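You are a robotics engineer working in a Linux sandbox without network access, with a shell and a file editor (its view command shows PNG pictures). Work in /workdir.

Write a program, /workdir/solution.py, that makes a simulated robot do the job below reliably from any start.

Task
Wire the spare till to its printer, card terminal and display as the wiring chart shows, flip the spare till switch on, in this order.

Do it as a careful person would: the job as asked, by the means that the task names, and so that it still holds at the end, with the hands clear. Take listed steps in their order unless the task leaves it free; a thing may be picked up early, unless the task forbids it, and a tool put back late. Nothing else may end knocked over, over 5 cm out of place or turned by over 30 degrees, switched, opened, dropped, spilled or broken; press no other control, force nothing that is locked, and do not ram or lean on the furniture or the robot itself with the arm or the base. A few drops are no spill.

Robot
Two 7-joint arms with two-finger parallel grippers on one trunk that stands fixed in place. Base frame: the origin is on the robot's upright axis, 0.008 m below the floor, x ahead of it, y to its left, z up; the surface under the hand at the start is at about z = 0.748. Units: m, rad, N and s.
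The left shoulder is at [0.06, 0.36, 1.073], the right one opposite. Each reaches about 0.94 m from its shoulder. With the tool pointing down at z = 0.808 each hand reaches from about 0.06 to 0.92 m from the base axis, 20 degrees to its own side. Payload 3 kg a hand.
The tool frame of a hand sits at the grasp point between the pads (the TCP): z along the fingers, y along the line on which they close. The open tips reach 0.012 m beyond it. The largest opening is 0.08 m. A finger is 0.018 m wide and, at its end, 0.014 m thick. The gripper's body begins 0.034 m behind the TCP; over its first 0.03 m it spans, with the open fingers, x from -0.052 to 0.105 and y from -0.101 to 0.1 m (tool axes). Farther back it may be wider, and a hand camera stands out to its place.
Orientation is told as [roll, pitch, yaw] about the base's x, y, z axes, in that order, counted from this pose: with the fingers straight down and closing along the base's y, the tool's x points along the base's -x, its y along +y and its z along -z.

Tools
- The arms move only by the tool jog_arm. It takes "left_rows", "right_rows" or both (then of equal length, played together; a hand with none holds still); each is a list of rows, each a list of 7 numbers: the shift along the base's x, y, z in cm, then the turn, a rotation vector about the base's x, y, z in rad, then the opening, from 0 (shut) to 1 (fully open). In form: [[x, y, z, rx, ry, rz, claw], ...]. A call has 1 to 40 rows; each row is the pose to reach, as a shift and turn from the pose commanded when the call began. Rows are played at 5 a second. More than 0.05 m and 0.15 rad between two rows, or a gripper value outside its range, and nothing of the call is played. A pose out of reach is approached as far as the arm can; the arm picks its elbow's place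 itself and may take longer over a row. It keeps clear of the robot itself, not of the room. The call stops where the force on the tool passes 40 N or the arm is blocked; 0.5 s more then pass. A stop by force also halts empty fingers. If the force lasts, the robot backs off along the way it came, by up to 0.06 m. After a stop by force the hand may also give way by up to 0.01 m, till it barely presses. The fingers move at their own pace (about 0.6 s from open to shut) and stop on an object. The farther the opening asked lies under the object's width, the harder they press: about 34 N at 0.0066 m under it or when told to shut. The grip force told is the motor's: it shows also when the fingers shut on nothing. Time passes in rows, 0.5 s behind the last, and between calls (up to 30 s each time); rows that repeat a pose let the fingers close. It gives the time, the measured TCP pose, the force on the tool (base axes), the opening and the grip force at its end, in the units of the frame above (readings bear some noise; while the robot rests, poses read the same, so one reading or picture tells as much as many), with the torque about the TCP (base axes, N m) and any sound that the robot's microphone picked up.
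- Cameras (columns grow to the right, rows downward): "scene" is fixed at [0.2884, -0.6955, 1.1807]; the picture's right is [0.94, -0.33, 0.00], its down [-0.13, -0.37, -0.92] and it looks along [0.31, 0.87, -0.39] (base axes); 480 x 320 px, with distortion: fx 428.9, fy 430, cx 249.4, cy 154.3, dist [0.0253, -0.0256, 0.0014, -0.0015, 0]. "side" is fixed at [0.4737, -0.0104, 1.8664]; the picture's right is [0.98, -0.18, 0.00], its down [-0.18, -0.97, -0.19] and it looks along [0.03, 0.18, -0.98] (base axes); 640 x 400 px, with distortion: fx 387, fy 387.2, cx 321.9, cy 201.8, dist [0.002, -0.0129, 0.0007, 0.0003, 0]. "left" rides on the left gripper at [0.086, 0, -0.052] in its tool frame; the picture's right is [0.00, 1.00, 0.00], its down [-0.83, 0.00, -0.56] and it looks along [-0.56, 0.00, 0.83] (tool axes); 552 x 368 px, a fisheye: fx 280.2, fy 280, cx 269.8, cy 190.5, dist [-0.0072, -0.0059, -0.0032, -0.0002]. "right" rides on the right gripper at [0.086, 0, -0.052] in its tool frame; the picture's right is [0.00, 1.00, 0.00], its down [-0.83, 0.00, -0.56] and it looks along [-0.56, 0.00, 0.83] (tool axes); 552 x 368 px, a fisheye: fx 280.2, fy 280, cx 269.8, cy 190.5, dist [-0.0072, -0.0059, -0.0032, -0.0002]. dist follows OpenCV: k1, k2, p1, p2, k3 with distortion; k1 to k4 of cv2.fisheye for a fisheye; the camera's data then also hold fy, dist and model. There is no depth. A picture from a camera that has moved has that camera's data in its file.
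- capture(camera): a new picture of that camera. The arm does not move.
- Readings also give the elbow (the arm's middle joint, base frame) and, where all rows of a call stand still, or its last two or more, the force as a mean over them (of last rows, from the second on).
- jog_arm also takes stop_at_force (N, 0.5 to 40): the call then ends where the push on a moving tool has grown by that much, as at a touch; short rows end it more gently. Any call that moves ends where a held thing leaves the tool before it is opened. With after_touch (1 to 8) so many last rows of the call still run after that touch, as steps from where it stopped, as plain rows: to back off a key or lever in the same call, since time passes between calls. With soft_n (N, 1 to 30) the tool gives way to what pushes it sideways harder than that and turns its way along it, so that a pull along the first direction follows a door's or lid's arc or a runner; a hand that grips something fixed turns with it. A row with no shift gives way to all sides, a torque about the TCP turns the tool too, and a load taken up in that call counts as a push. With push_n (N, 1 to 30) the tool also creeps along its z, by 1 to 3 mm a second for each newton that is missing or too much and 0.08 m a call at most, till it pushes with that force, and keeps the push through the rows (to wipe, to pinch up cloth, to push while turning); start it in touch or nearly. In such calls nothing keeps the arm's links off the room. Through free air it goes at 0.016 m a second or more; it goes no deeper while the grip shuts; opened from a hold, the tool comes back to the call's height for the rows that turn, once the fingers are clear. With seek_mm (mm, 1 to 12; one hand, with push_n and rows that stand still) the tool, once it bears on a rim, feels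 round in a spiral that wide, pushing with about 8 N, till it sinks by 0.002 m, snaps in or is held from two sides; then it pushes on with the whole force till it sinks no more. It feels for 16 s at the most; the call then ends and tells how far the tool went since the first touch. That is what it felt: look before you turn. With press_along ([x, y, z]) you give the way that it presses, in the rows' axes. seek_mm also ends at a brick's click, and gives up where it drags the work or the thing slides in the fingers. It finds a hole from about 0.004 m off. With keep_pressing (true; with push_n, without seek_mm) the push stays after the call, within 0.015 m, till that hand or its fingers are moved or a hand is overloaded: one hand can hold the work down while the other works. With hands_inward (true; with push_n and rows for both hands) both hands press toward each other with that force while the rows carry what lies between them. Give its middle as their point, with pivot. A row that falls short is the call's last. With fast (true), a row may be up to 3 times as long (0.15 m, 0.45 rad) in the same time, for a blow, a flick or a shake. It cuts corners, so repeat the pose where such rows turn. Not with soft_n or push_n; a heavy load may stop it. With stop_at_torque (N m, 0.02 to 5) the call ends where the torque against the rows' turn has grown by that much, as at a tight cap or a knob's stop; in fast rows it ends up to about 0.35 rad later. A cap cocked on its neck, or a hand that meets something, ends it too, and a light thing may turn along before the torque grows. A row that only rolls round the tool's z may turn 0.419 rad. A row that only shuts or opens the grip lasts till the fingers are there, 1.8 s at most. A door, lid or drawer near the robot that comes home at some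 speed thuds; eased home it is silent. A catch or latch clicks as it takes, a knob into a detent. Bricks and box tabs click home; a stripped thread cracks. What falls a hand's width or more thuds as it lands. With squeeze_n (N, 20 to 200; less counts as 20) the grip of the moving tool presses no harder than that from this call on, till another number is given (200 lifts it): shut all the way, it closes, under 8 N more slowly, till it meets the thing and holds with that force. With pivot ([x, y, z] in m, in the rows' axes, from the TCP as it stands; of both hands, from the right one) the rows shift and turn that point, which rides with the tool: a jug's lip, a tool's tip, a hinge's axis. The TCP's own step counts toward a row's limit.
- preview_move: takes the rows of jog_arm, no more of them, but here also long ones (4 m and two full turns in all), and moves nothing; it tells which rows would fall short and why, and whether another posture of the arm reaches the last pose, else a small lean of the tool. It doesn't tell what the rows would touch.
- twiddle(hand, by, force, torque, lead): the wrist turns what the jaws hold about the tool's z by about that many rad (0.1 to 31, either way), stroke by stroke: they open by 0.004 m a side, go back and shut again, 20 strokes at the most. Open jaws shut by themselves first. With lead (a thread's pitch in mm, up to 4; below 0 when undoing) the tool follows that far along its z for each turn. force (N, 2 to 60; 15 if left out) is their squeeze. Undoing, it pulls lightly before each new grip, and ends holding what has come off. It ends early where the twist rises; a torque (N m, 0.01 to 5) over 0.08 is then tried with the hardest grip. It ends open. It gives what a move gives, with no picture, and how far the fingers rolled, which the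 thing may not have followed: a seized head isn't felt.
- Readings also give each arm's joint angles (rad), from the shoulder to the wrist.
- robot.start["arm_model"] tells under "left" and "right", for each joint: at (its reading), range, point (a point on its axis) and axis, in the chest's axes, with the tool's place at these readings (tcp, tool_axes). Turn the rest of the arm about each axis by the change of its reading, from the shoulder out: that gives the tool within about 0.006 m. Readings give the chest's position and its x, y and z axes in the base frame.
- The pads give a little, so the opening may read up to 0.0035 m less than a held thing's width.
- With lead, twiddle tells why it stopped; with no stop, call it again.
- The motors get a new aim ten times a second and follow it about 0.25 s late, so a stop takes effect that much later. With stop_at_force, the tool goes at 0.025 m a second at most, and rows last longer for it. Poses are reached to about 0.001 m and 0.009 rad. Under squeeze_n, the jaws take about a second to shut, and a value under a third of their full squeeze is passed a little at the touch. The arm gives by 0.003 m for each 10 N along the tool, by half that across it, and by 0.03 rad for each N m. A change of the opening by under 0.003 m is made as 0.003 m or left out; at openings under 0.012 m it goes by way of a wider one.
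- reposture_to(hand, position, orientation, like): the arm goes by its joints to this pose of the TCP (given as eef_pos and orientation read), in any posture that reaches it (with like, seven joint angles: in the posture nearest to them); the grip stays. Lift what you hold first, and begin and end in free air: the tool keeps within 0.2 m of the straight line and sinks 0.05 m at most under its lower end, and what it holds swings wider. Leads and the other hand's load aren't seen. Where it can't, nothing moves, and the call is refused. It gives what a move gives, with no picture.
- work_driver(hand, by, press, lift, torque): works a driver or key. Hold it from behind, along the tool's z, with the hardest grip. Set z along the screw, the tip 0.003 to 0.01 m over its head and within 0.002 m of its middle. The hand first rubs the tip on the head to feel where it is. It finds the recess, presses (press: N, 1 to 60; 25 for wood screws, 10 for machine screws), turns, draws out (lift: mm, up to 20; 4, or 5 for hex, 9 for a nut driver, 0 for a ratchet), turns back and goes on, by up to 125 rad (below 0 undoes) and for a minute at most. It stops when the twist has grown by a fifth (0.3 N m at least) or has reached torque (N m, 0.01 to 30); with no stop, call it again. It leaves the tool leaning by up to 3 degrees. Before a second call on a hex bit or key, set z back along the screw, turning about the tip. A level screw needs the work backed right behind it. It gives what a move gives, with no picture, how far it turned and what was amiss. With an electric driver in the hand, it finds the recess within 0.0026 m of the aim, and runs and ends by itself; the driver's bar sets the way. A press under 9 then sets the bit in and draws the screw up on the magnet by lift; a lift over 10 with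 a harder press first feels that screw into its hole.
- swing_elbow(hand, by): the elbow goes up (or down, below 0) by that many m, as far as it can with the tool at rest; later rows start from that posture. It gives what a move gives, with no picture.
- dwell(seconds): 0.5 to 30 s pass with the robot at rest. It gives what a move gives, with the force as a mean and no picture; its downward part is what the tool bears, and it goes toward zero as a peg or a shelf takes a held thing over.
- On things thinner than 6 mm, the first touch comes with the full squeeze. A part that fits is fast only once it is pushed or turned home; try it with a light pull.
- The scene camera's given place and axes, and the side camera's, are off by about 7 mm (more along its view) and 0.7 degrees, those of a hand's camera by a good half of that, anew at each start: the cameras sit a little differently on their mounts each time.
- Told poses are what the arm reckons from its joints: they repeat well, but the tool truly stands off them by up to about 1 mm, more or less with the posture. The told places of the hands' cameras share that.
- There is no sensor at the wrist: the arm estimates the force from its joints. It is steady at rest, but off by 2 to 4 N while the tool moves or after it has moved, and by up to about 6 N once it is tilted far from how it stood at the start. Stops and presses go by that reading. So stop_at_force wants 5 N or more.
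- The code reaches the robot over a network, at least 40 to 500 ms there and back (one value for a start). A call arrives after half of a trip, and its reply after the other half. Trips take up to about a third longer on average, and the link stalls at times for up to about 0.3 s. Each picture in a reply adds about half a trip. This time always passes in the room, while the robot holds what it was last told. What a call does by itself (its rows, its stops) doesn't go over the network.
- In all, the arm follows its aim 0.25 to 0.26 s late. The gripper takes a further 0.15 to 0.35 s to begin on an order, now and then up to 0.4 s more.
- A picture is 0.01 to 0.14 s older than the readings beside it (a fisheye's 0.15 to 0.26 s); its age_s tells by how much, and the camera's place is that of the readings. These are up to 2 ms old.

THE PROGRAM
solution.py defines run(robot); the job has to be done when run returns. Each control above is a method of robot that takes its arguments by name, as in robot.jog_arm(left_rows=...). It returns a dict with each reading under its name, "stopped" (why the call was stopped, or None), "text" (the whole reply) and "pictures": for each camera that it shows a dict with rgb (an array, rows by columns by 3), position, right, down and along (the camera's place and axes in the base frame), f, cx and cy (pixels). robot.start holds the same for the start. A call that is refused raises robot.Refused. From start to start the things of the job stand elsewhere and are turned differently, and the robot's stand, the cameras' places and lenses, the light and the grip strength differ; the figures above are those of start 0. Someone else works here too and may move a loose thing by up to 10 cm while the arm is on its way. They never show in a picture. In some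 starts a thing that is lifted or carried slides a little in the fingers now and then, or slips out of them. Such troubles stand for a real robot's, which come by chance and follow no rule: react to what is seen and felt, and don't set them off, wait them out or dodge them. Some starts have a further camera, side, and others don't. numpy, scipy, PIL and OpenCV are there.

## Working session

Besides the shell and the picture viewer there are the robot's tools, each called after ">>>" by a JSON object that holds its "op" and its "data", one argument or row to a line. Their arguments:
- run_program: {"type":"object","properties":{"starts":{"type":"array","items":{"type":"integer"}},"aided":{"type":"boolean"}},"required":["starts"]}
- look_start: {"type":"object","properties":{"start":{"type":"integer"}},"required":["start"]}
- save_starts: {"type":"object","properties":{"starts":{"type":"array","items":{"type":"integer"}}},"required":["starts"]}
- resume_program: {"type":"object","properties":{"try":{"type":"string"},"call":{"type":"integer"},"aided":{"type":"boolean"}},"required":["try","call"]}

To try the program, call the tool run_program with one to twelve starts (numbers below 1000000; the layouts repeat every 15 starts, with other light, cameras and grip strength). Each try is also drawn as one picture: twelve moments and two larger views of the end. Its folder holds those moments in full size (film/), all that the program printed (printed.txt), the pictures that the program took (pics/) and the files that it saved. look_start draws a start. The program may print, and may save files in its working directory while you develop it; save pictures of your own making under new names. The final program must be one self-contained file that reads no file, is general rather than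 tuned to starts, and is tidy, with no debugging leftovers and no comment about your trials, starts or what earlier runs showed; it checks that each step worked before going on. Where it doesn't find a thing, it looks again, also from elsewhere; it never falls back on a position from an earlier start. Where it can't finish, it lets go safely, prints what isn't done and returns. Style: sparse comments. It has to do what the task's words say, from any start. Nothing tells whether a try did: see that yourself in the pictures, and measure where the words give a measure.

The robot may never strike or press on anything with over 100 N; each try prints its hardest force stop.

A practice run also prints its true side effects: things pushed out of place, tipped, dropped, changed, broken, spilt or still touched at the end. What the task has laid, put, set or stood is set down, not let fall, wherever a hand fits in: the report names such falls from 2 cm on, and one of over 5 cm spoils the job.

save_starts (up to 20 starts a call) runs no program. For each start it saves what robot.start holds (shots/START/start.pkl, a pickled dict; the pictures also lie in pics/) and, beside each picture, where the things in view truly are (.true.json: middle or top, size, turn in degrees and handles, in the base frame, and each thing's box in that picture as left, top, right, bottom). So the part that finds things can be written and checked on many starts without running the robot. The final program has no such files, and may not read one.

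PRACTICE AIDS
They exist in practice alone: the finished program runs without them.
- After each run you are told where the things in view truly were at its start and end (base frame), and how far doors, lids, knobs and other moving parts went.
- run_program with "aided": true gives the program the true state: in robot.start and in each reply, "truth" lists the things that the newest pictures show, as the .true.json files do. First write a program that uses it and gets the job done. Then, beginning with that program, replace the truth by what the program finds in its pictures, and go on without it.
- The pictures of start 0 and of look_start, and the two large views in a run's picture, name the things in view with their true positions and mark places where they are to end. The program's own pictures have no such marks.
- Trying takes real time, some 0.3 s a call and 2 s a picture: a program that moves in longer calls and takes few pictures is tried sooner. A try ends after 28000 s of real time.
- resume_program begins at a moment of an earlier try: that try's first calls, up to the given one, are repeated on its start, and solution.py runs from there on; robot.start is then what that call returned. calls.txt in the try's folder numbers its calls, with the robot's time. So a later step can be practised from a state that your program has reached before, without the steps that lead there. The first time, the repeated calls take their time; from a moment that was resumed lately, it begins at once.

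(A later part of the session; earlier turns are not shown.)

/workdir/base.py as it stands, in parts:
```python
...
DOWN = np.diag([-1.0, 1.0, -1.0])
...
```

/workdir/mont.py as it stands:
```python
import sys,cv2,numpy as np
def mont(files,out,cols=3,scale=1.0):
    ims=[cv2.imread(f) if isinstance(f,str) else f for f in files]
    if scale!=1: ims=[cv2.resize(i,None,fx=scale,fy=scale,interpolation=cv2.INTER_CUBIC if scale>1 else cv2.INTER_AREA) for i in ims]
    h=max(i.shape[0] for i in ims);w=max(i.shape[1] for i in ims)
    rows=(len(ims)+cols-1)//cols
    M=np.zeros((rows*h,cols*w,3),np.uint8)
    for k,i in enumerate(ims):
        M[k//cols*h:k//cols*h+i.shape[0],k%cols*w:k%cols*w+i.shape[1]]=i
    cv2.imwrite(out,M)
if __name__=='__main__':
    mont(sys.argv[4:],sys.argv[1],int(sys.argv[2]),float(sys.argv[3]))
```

>>> {"op": "run_program", "data": {
  "starts": [0],
  "aided": true
}}

```text
start 0: the program ran to its end; ended at 44 s after 39 calls; force stops 0; side effects: none; picture: runs/003_start0/film.png
truly, at the start (base frame, m): blue lead middle [0.406, 0.452, 0.749]; blue plug middle [0.533, 0.559, 0.753], turned -94.0 degrees; blue plug middle [0.518, 0.33, 0.753], turned -94.0 degrees; yellow lead middle [0.51, 0.141, 0.75]; yellow plug middle [0.595, 0.286, 0.754], turned -74.0 degrees; yellow plug middle [0.66, 0.065, 0.754], turned -74.0 degrees; red lead middle [0.542, -0.153, 0.75]; red plug middle [0.663, -0.039, 0.754], turned -90.0 degrees; red plug middle [0.661, -0.269, 0.754], turned -90.0 degrees; spare till switch middle [0.806, 0.093, 0.81], turned to -12.0 degrees (shut -12.0, open 12.0)
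truly, at the end (base frame, m): blue lead middle [0.406, 0.452, 0.749]; blue plug middle [0.533, 0.559, 0.753], turned -94.0 degrees; blue plug middle [0.518, 0.33, 0.753], turned -94.0 degrees; yellow lead middle [0.51, 0.141, 0.75]; yellow plug middle [0.595, 0.286, 0.754], turned -74.0 degrees; yellow plug middle [0.66, 0.065, 0.754], turned -74.0 degrees; red lead middle [0.542, -0.153, 0.75]; red plug middle [0.663, -0.039, 0.754], turned -90.0 degrees; red plug middle [0.661, -0.269, 0.754], turned -90.0 degrees; spare till switch middle [0.806, 0.093, 0.81], turned to -12.0 degrees (shut -12.0, open 12.0); wiring chart middle [1.026, 0.231, 0.881], turned -85.0 degrees
truly, parts that move: spare till switch turns from -12 (shut) to 12 (open) degrees: -12 at the start, -12 to -12 on the way, -12 at the end
time: 1.8
left_eef_pos: [0.6197, 0.4198, 0.9005]
left_orientation: [0.0, 0.0, 0.0]
left_wrist_force: [0.2, 1.0, 0.7]
left_moment: [-0.16, 0.13, -0.09]
left_gripper_width: 0.0799
left_grip_force: 0.0
left_joint angles: [-0.073, 0.288, -0.033, 2.169, 0.016, 0.686, -0.117]
left_elbow: [0.228, 0.375, 1.3531]
right_eef_pos: [0.5444, -0.169, 1.0724]
right_orientation: [0.0, -0.002, 0.002]
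right_wrist_force: [-0.4, -0.3, -0.3]
right_moment: [0.04, 0.12, 0.08]
right_gripper_width: 0.0799
right_grip_force: 0.1
right_joint angles: [0.286, -0.079, 0.087, 2.159, 0.007, 1.061, 0.368]
right_elbow: [0.113, -0.3371, 1.3941]
left joints allow a turn about the tool's z of: [4.189, -2.269]
chest position: [-0.0005, -0.0002, 1.073]
chest axes: [[1.0, 0.0, 0.0004], [0.0, 1.0, 0.0001], [-0.0004, -0.0001, 1.0]] dict_keys(['stopped', 'text', 'time', 'left_eef_pos', 'left_orientation', 'left_wrist_force', 'left_moment', 'left_gripper_width', 'left_grip_force', 'left_joint angles', 'left_elbow', 'right_eef_pos', 'right_orientation', 'right_wrist_force', 'right_moment', 'right_gripper_width', 'right_grip_force', 'right_joint angles', 'right_elbow', "left joints allow a turn about the tool's z of", 'chest position', 'chest axes', 'truth', 'pictures']) dict_keys([])
taken dict_keys(['stopped', 'text', 'taken', 'truth', 'pictures'])
```

```bash
cd /workdir; ls runs/003_start0 runs/003_start0/pics; cat runs/003_start0/calls.txt | head; python3 - <<'E'
import pickle,cv2,numpy as np
from mont import mont
L=pickle.load(open('runs/003_start0/log.pkl','rb'))
ims=[np.ascontiguousarray(q['rgb'][::-1,::-1,::-1]) for q in L]
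mont(ims[:9],'v/a.png',3,1.15); mont(ims[9:],'v/b.png',3,1.15)
print(L[3]['truth'])
E
```

```text
runs/003_start0:
calls.txt
film
film.png
log.pkl
pics
printed.txt
solution.py

runs/003_start0/pics:
000_left.json
000_left.png
000_right.json
000_right.png
000_scene.json
000_scene.png
000_side.json
000_side.png
002_left.json
002_left.png
004_left.json
004_left.png
006_left.json
006_left.png
009_left.json
009_left.png
012_left.json
012_left.png
014_left.json
014_left.png
016_left.json
016_left.png
018_left.json
018_left.png
021_left.json
021_left.png
025_left.json
025_left.png
027_left.json
027_left.png
033_right.json
033_right.png
035_right.json
035_right.png
038_right.json
038_right.png
040_right.json
040_right.png
042_right.json
042_right.png
045_right.json
045_right.png
046_scene.json
046_scene.png
047_side.json
047_side.png
1 1.8 s jog_arm
2 2.1 s capture
3 3.5 s jog_arm
4 3.8 s capture
5 5.0 s jog_arm
6 5.2 s capture
7 8.2 s jog_arm
8 8.4 s capture
9 10.4 s jog_arm
10 10.6 s capture
[{'name': 'blue lead', 'centre': [0.406, 0.452, 0.749], 'corners': [[0.509, 0.561, 0.753], [0.393, 0.551, 0.751], [0.361, 0.377, 0.747], [0.494, 0.331, 0.753]], 'top_z': 0.753}, {'name': 'blue plug', 'centre': [0.533, 0.559, 0.753], 'size': [0.017, 0.011, 0.053], 'yaw': -94.0, 'tilt': 90, 'foot_top_z': [0.748, 0.759]}, {'name': 'blue plug', 'centre': [0.518, 0.33, 0.753], 'size': [0.017, 0.011, 0.053], 'yaw': -94.0, 'tilt': 90, 'foot_top_z': [0.748, 0.759]}, {'name': 'yellow lead', 'centre': [0.51, 0.141, 0.75], 'corners': [[0.634, 0.057, 0.754], [0.569, 0.278, 0.754], [0.461, 0.226, 0.75], [0.509, 0.042, 0.75]], 'top_z': 0.754}, {'name': 'yellow plug', 'centre': [0.595, 0.286, 0.754], 'size': [0.015, 0.013, 0.057], 'yaw': -74.0, 'tilt': 90, 'foot_top_z': [0.748, 0.761]}, {'name': 'yellow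 plug', 'centre': [0.66, 0.065, 0.754], 'size': [0.015, 0.013, 0.057], 'yaw': -74.0, 'tilt': 90, 'foot_top_z': [0.748, 0.761]}, {'name': 'red lead', 'centre': [0.542, -0.153, 0.75], 'corners': [[0.638, -0.038, 0.754], [0.527, -0.052, 0.75], [0.501, -0.231, 0.75], [0.637, -0.268, 0.754]], 'top_z': 0.754}, {'name': 'red plug', 'centre': [0.663, -0.039, 0.754], 'size': [0.021, 0.012, 0.053], 'yaw': -90.0, 'tilt': 90, 'foot_top_z': [0.748, 0.76]}, {'name': 'red plug', 'centre': [0.661, -0.269, 0.754], 'size': [0.021, 0.012, 0.053], 'yaw': -90.0, 'tilt': 90, 'foot_top_z': [0.748, 0.76]}, {'name': 'spare till switch', 'centre': [0.806, 0.093, 0.81], 'handles': [[0.805, 0.092, 0.815]], 'moves': 'turns', 'axis': [-0.11, 0.99, 0.0], 'pivot': [0.806, 0.093, 0.808], 'now': -12.0, 'shut_open': [-12.0, 12.0]}, {'name': 'wiring chart', 'centre': [1.026, 0.231, 0.881], 'size': [0.42, 0.193, 0.265], 'yaw': -85.0, 'tilt': 0, 'foot_top_z': [0.748, 1.013]}]
```

View /workdir/v/a.png

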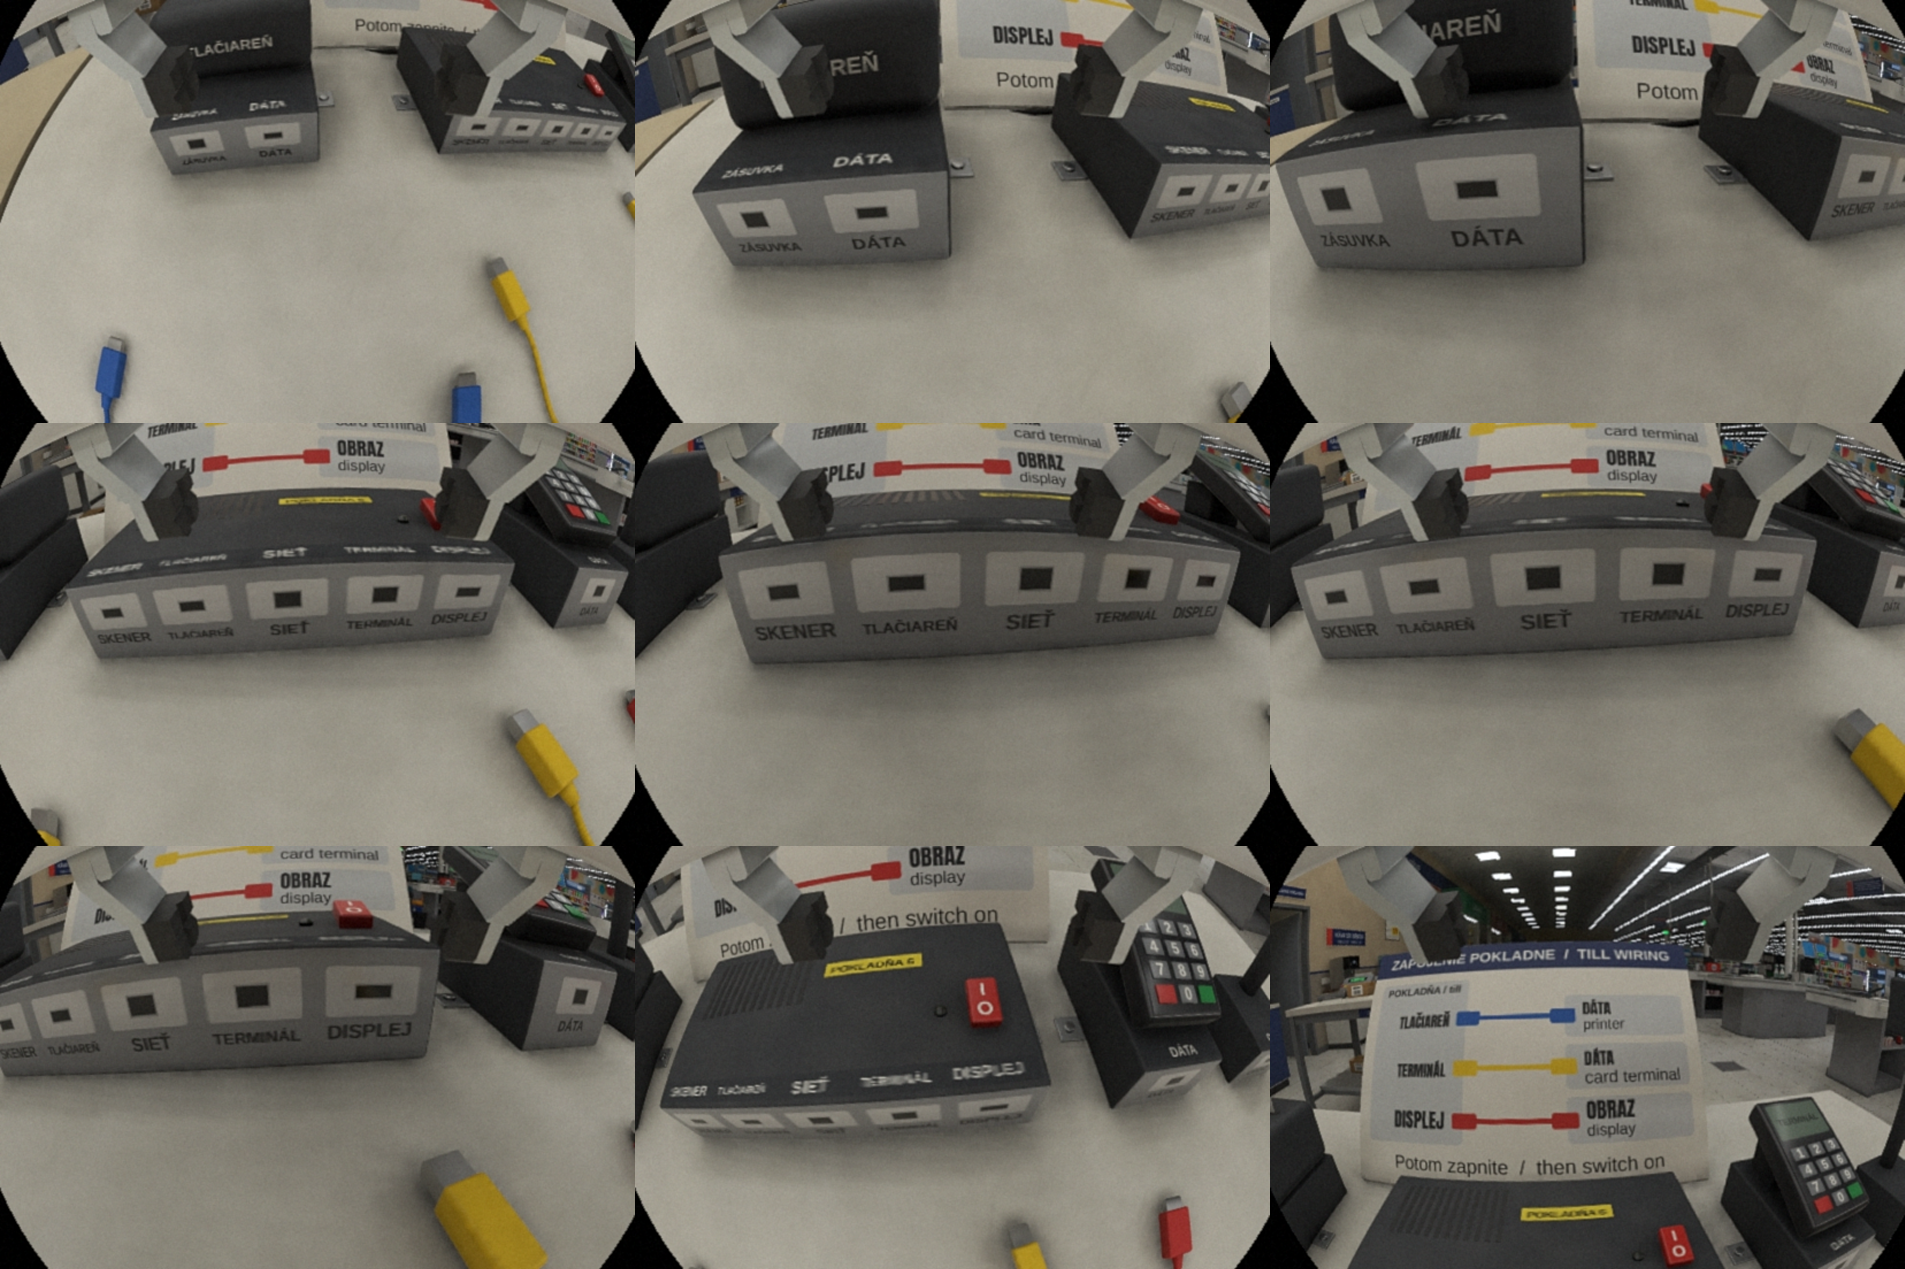

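View /workdir/v/b.png

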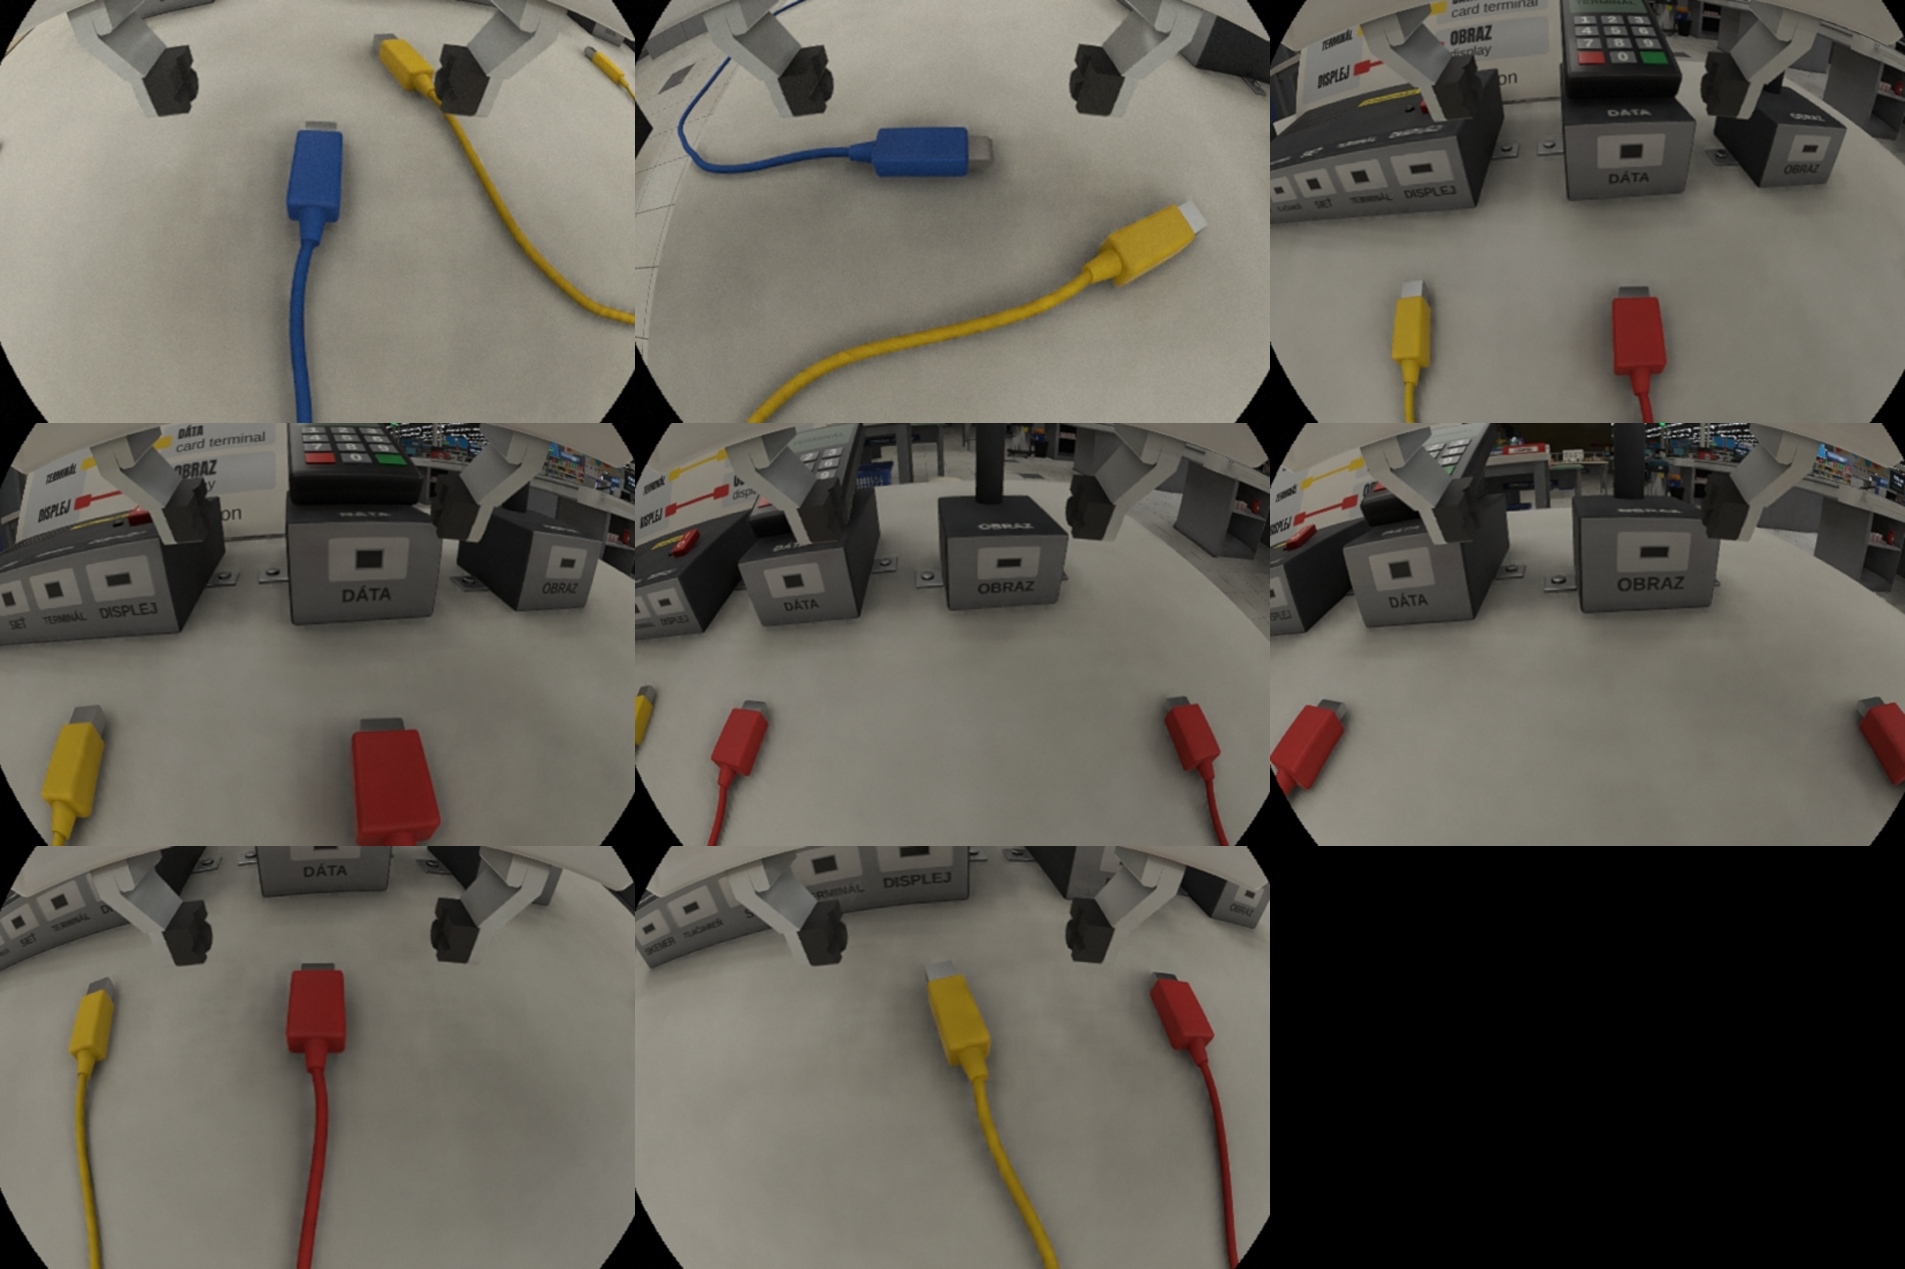

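View /workdir/runs/003_start0/film.png

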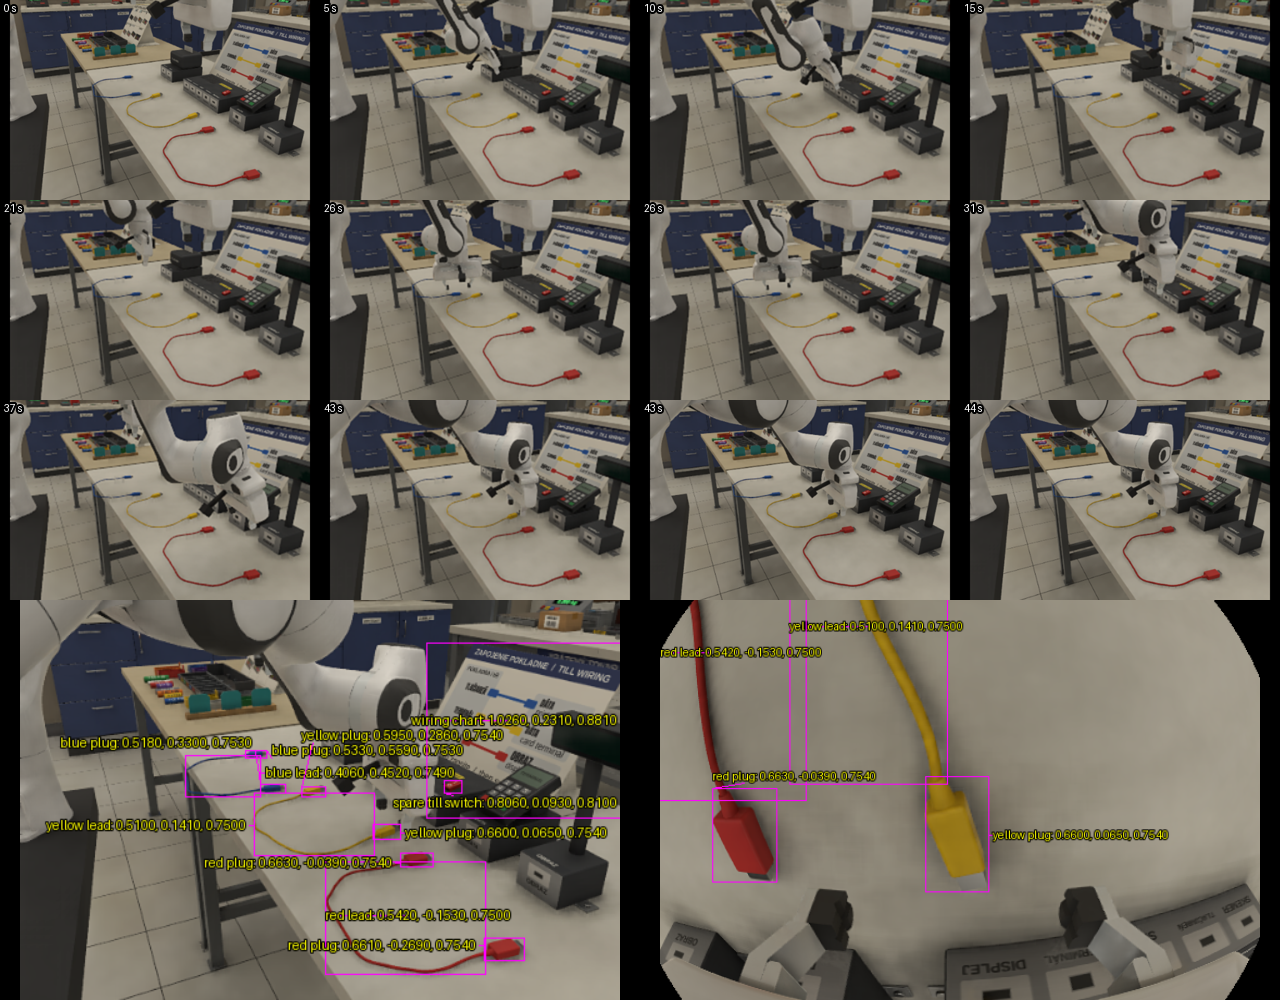

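```bash
cd /workdir; ls runs/003_start0/film; python3 - <<'E'
import pickle,cv2,numpy as np,glob
from mont import mont
L=pickle.load(open('runs/003_start0/log.pkl','rb'))
ims=[np.ascontiguousarray(q['rgb'][::-1,::-1,::-1]) for q in L]
def z(i,x,y,w,h,s): return cv2.resize(cv2.convertScaleAbs(ims[i][y:y+h,x:x+w],alpha=1.4),None,fx=s,fy=s,interpolation=cv2.INTER_CUBIC)
sc=cv2.imread('runs/003_start0/pics/046_scene.png')
mont([z(10,40,0,160,120,5),z(10,350,0,160,120,5),z(6,170,90,200,150,4),z(10,180,80,160,120,5),z(6,330,240,160,120,5),cv2.resize(sc[50:200,180:380],None,fx=4,fy=4,interpolation=cv2.INTER_CUBIC)],'v/a.png',2)
E
```

```text
00_0s.png
01_5s.png
02_10s.png
03_15s.png
04_21s.png
05_26s.png
06_26s.png
07_31s.png
08_37s.png
09_43s.png
10_43s.png
11_44s.png
```

View /workdir/v/a.png

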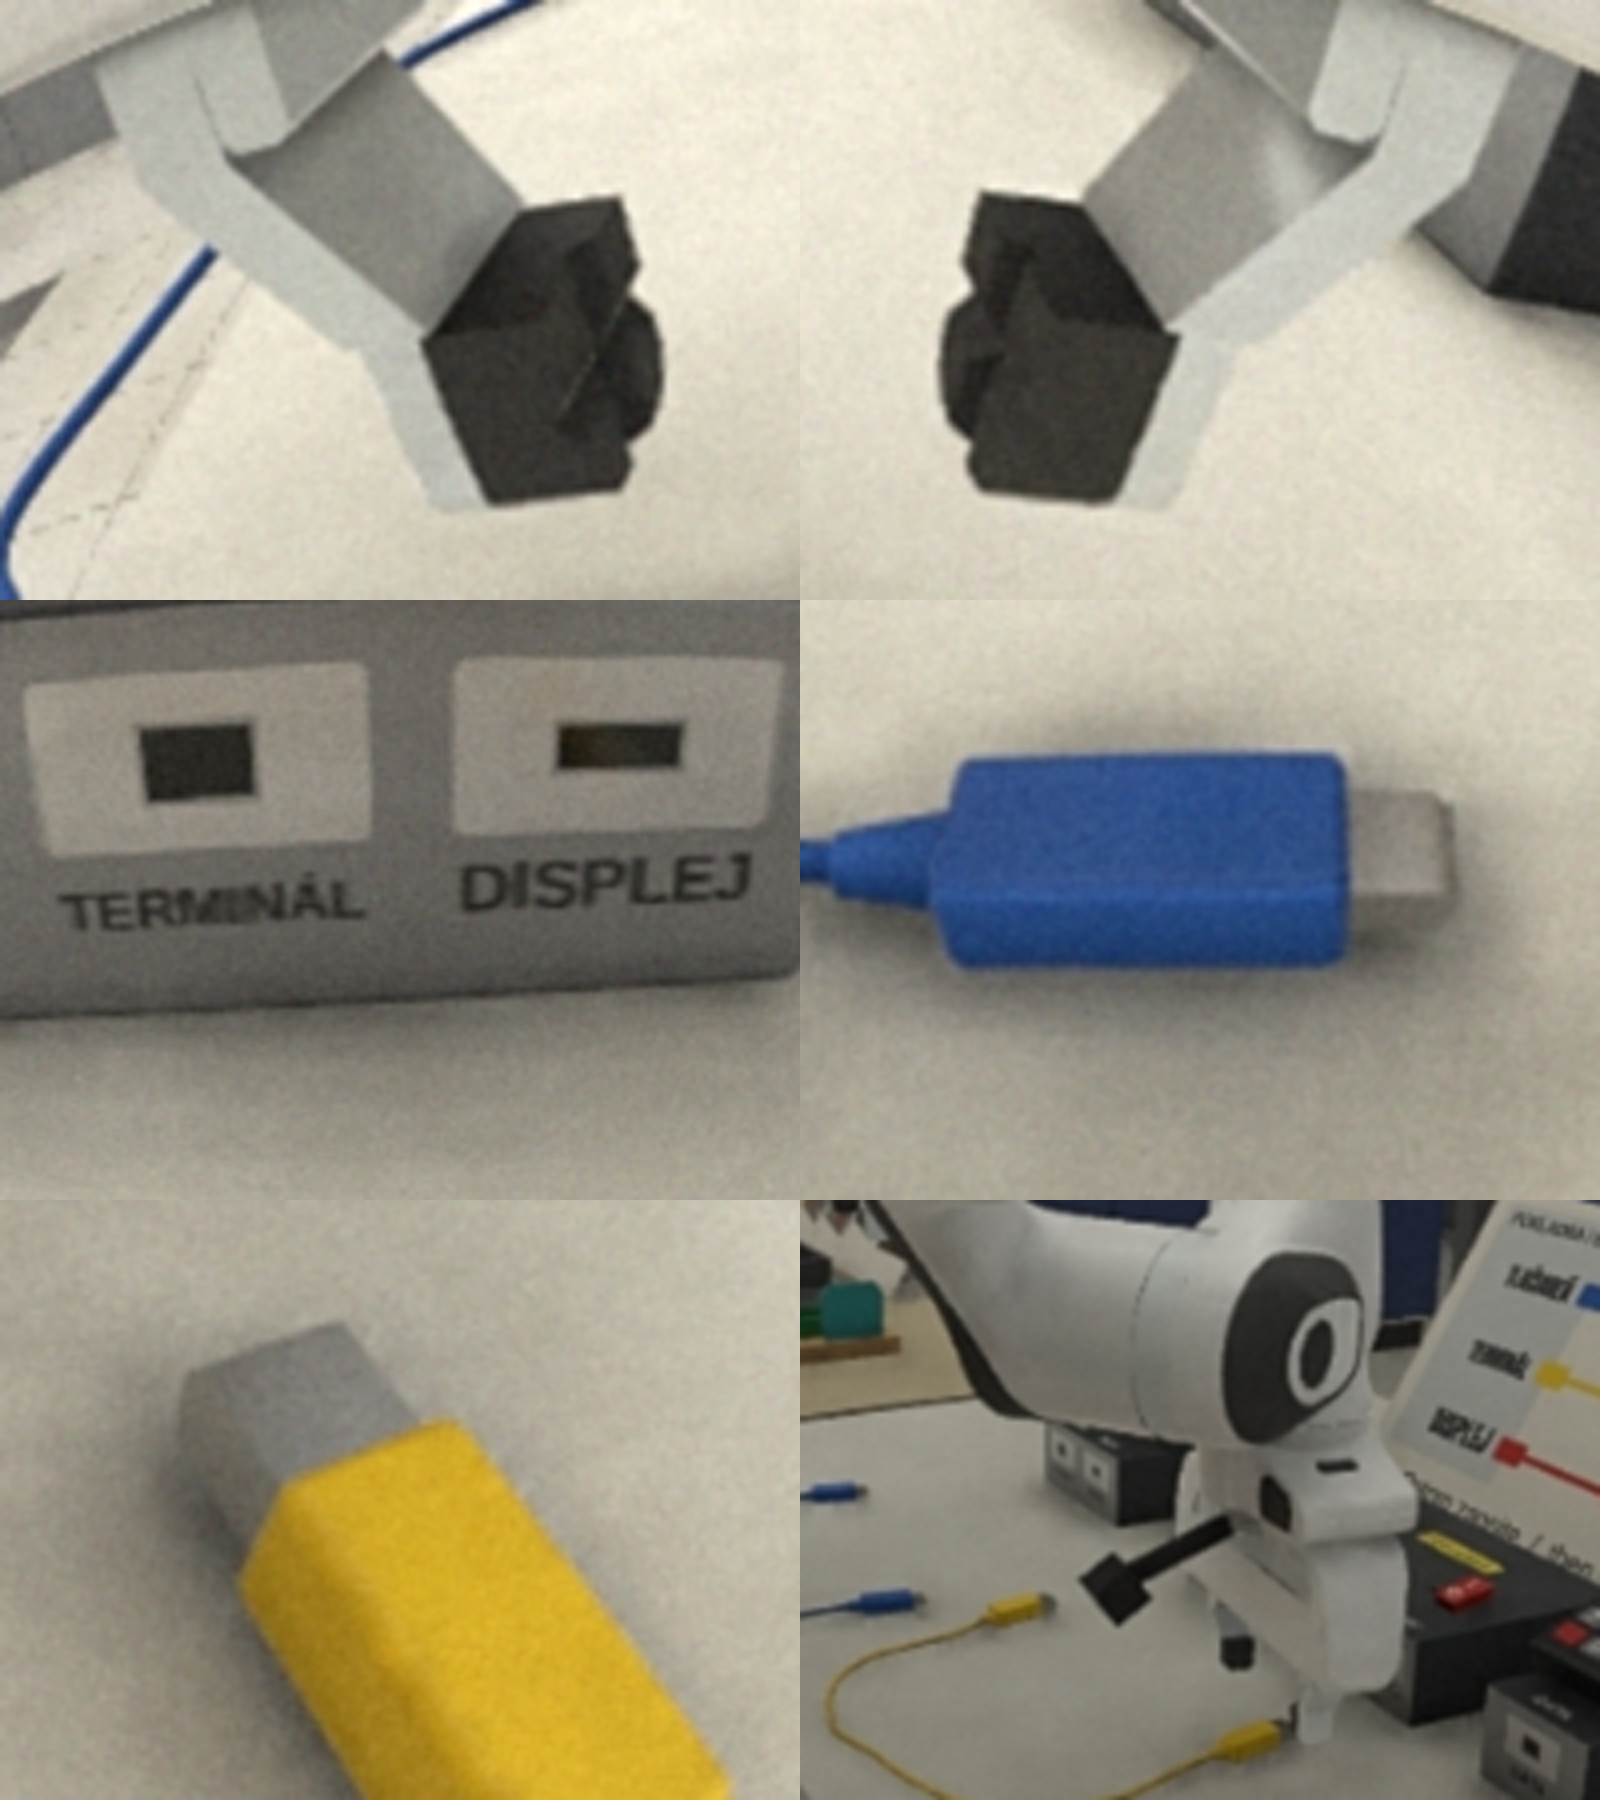

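```bash
cd /workdir; python3 - <<'E'
import pickle,cv2,numpy as np,glob
from base import *
np.set_printoptions(precision=4,suppress=True,linewidth=150)
L=pickle.load(open('runs/003_start0/log.pkl','rb'))
for q in L:
    R=q['R']
    print(q['side'],q['p'],R.T@(q['position']-q['p']),R.T@q['right'],R.T@q['along'],q['age_s'])
for s in range(20):
    d=pickle.load(open(f'shots/{s}/start.pkl','rb'))
    for side in('left','right'):
        q=d['pictures'][side];R=Rot.from_euler('xyz',d[side+'_orientation']).as_matrix()@DOWN
        print(s,side,R.T@(q['position']-d[side+'_eef_pos']),R.T@q['right'],R.T@q['along'],q['f'],q['cx'],q['cy'],q['dist'])
E
```

```text
left [0.6197 0.4198 0.9005] [ 0.0858 -0.0003 -0.0523] [0.0002 1.     0.0003] [-0.5623 -0.0001  0.8269] 0.174
left [0.7001 0.4201 0.8502] [ 0.0862 -0.0001 -0.0526] [-0.0014  1.     -0.0001] [-0.5638 -0.0007  0.8257] 0.162
left [0.7197 0.4202 0.8207] [ 0.0863 -0.0005 -0.0522] [-0.0014  1.      0.0001] [-0.5616 -0.0008  0.8273] 0.176
left [0.6998 0.1713 0.8503] [ 0.0857 -0.0006 -0.0524] [0.0009 1.     0.0012] [-0.5628 -0.0004  0.8266] 0.178
left [0.7203 0.2191 0.8203] [ 0.086  -0.0003 -0.0525] [ 0.0007  1.     -0.0007] [-0.562   0.0009  0.8272] 0.189
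left [0.7205 0.1695 0.8203] [ 0.0862 -0.0004 -0.0526] [-0.0012  1.      0.002 ] [-0.5621 -0.0024  0.827 ] 0.169
left [0.7201 0.1102 0.8201] [ 0.0862 -0.0009 -0.0524] [-0.0014  1.      0.0018] [-0.5628 -0.0024  0.8266] 0.163
left [0.7603 0.1098 0.8994] [ 0.0861 -0.0007 -0.0527] [-0.0006  1.     -0.    ] [-0.5638 -0.0003  0.8259] 0.172
left [0.7604 0.1502 1.0003] [ 0.086  -0.0009 -0.0524] [-0.0008  1.      0.0007] [-0.5616 -0.001   0.8274] 0.164
left [0.5299 0.3301 0.7899] [ 0.0859 -0.0002 -0.0526] [-0.0004  1.     -0.0006] [-0.5619  0.0003  0.8272] 0.181
left [0.5302 0.3299 0.7899] [ 0.086   0.     -0.0524] [-0.0035  1.      0.0002] [-0.5628 -0.0021  0.8266] 0.192
right [ 0.6994 -0.0201  0.85  ] [ 0.087   0.001  -0.0513] [-0.0018  1.     -0.0011] [-0.5638 -0.0001  0.8259] 0.25
right [ 0.7196 -0.0196  0.8208] [ 0.0876  0.001  -0.0504] [-0.0001  1.      0.0045] [-0.564  -0.0038  0.8258] 0.24
right [ 0.7001 -0.1491  0.8502] [ 0.0872  0.0008 -0.0512] [-0.0003  1.      0.001 ] [-0.5619 -0.0011  0.8272] 0.226
right [ 0.7207 -0.1488  0.8208] [ 0.0881  0.0004 -0.0511] [0.0011 1.     0.0013] [-0.5623 -0.0004  0.827 ] 0.24
right [ 0.6702 -0.0405  0.79  ] [ 0.0869  0.0009 -0.0517] [0.0001 1.     0.0001] [-0.5619 -0.0001  0.8273] 0.239
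right [0.6697 0.0644 0.7902] [ 0.0866  0.0004 -0.0515] [-0.0021  1.     -0.0014] [-0.5637  0.      0.8261] 0.258
0 left [ 0.0858 -0.0004 -0.0526] [0.0003 1.     0.    ] [-0.563   0.0002  0.8265] 280.2 269.8 190.5 [-0.0072 -0.0059 -0.0032 -0.0002]
0 right [ 0.0871  0.0008 -0.0515] [-0.0011  1.      0.0004] [-0.5626 -0.0009  0.8267] 280.2 269.8 190.5 [-0.0072 -0.0059 -0.0032 -0.0002]
1 left [ 0.0859 -0.0006 -0.0526] [ 0.0007  1.     -0.0014] [-0.5619  0.0015  0.8272] 280.2 269.8 190.5 [-0.0072 -0.0059 -0.0032 -0.0002]
1 right [ 0.087   0.0004 -0.0513] [-0.0003  1.     -0.0017] [-0.5619  0.0013  0.8272] 280.2 269.8 190.5 [-0.0072 -0.0059 -0.0032 -0.0002]
2 left [ 0.0859 -0.0004 -0.0524] [0.0001 1.     0.0016] [-0.5627 -0.0013  0.8266] 280.2 269.8 190.5 [-0.0072 -0.0059 -0.0032 -0.0002]
2 right [ 0.0872  0.0008 -0.0511] [-0.0012  1.      0.0015] [-0.563  -0.0019  0.8264] 280.2 269.8 190.5 [-0.0072 -0.0059 -0.0032 -0.0002]
3 left [ 0.0858 -0.0003 -0.0526] [-0.0004  1.     -0.0004] [-0.5626  0.0001  0.8268] 280.2 269.8 190.5 [-0.0072 -0.0059 -0.0032 -0.0002]
3 right [ 0.087   0.0008 -0.0513] [-0.0004  1.      0.0005] [-0.5627 -0.0006  0.8266] 280.2 269.8 190.5 [-0.0072 -0.0059 -0.0032 -0.0002]
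4 left [ 0.0858 -0.0005 -0.0525] [-0.0025  1.     -0.0011] [-0.5614 -0.0005  0.8275] 280.2 269.8 190.5 [-0.0072 -0.0059 -0.0032 -0.0002]
4 right [ 0.087   0.0007 -0.0514] [-0.0026  1.      0.0001] [-0.5618 -0.0015  0.8273] 280.2 269.8 190.5 [-0.0072 -0.0059 -0.0032 -0.0002]
5 left [ 0.0858 -0.0004 -0.0525] [0.0014 1.     0.0002] [-0.5616  0.0006  0.8274] 280.2 269.8 190.5 [-0.0072 -0.0059 -0.0032 -0.0002]
5 right [ 0.0872  0.0006 -0.0514] [ 0.0009  1.     -0.0003] [-0.5618  0.0008  0.8272] 280.2 269.8 190.5 [-0.0072 -0.0059 -0.0032 -0.0002]
6 left [ 0.0859 -0.0005 -0.0524] [-0.0014  1.     -0.0013] [-0.5628  0.0003  0.8266] 280.2 269.8 190.5 [-0.0072 -0.0059 -0.0032 -0.0002]
6 right [ 0.087   0.0008 -0.0513] [-0.0011  1.     -0.0006] [-0.5618 -0.0001  0.8272] 280.2 269.8 190.5 [-0.0072 -0.0059 -0.0032 -0.0002]
7 left [ 0.0857 -0.0007 -0.0528] [ 0.0001  1.     -0.0003] [-0.5621  0.0003  0.8271] 280.2 269.8 190.5 [-0.0072 -0.0059 -0.0032 -0.0002]
7 right [ 0.0873  0.0006 -0.051 ] [-0.0005  1.     -0.0005] [-0.5618  0.0002  0.8273] 280.2 269.8 190.5 [-0.0072 -0.0059 -0.0032 -0.0002]
8 left [ 0.0858 -0.0005 -0.0525] [ 0.0002  1.     -0.0003] [-0.5618  0.0004  0.8273] 280.2 269.8 190.5 [-0.0072 -0.0059 -0.0032 -0.0002]
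8 right [ 0.0871  0.0005 -0.0514] [0.0006 1.     0.0002] [-0.5626  0.0001  0.8267] 280.2 269.8 190.5 [-0.0072 -0.0059 -0.0032 -0.0002]
9 left [ 0.0857 -0.0004 -0.0525] [ 0.0007  1.     -0.0011] [-0.561   0.0013  0.8278] 280.2 269.8 190.5 [-0.0072 -0.0059 -0.0032 -0.0002]
9 right [ 0.0872  0.0007 -0.051 ] [0.0001 1.     0.0002] [-0.5615 -0.0001  0.8275] 280.2 269.8 190.5 [-0.0072 -0.0059 -0.0032 -0.0002]
10 left [ 0.0858 -0.0004 -0.0527] [0.0013 1.     0.    ] [-0.563   0.0006  0.8265] 280.2 269.8 190.5 [-0.0072 -0.0059 -0.0032 -0.0002]
10 right [ 0.0871  0.001  -0.0512] [-0.0005  1.      0.0003] [-0.563  -0.0006  0.8264] 280.2 269.8 190.5 [-0.0072 -0.0059 -0.0032 -0.0002]
11 left [ 0.086  -0.0004 -0.0526] [-0.0016  1.      0.0001] [-0.562  -0.001   0.8272] 280.2 269.8 190.5 [-0.0072 -0.0059 -0.0032 -0.0002]
11 right [ 0.0871  0.0005 -0.0513] [-0.0009  1.     -0.0004] [-0.5618 -0.0003  0.8273] 280.2 269.8 190.5 [-0.0072 -0.0059 -0.0032 -0.0002]
12 left [ 0.0858 -0.0005 -0.0527] [0.0004 1.     0.0001] [-0.5613  0.0001  0.8276] 280.2 269.8 190.5 [-0.0072 -0.0059 -0.0032 -0.0002]
12 right [ 0.087   0.0003 -0.0513] [0.0002 1.     0.0005] [-0.5611 -0.0004  0.8278] 280.2 269.8 190.5 [-0.0072 -0.0059 -0.0032 -0.0002]
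13 left [ 0.0858 -0.0004 -0.0527] [-0.0007  1.     -0.0001] [-0.5626 -0.0003  0.8268] 280.2 269.8 190.5 [-0.0072 -0.0059 -0.0032 -0.0002]
13 right [ 0.0872  0.0009 -0.0512] [-0.0005  1.      0.0002] [-0.5625 -0.0004  0.8268] 280.2 269.8 190.5 [-0.0072 -0.0059 -0.0032 -0.0002]
14 left [ 0.086  -0.0004 -0.0528] [-0.0015  1.     -0.0008] [-0.5629 -0.0002  0.8265] 280.2 269.8 190.5 [-0.0072 -0.0059 -0.0032 -0.0002]
14 right [ 0.087   0.0005 -0.0511] [-0.0014  1.     -0.0005] [-0.5632 -0.0005  0.8263] 280.2 269.8 190.5 [-0.0072 -0.0059 -0.0032 -0.0002]
15 left [ 0.0861 -0.0003 -0.0527] [-0.0003  1.     -0.0009] [-0.5619  0.0005  0.8273] 280.2 269.8 190.5 [-0.0072 -0.0059 -0.0032 -0.0002]
15 right [ 0.087   0.0009 -0.0509] [-0.001   1.     -0.0009] [-0.5615  0.0002  0.8274] 280.2 269.8 190.5 [-0.0072 -0.0059 -0.0032 -0.0002]
16 left [ 0.0859 -0.0005 -0.0525] [ 0.0006  1.     -0.0005] [-0.5616  0.0007  0.8274] 280.2 269.8 190.5 [-0.0072 -0.0059 -0.0032 -0.0002]
16 right [ 0.0873  0.0008 -0.0512] [ 0.0005  1.     -0.0002] [-0.5618  0.0004  0.8273] 280.2 269.8 190.5 [-0.0072 -0.0059 -0.0032 -0.0002]
17 left [ 0.086  -0.0005 -0.0525] [-0.0006  1.     -0.0006] [-0.5618  0.0002  0.8273] 280.2 269.8 190.5 [-0.0072 -0.0059 -0.0032 -0.0002]
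17 right [ 0.0874  0.0008 -0.0511] [-0.      1.      0.0001] [-0.5625 -0.0002  0.8269] 280.2 269.8 190.5 [-0.0072 -0.0059 -0.0032 -0.0002]
18 left [ 0.0859 -0.0005 -0.0526] [-0.0007  1.     -0.0003] [-0.5631 -0.0002  0.8265] 280.2 269.8 190.5 [-0.0072 -0.0059 -0.0032 -0.0002]
18 right [ 0.0869  0.0009 -0.051 ] [-0.001   1.     -0.0004] [-0.5613 -0.0002  0.8276] 280.2 269.8 190.5 [-0.0072 -0.0059 -0.0032 -0.0002]
19 left [ 0.0859 -0.0003 -0.0526] [ 0.0002  1.     -0.0009] [-0.563   0.0008  0.8265] 280.2 269.8 190.5 [-0.0072 -0.0059 -0.0032 -0.0002]
19 right [ 0.0872  0.0008 -0.051 ] [-0.0001  1.     -0.0002] [-0.5623  0.0001  0.827 ] 280.2 269.8 190.5 [-0.0072 -0.0059 -0.0032 -0.0002]
```

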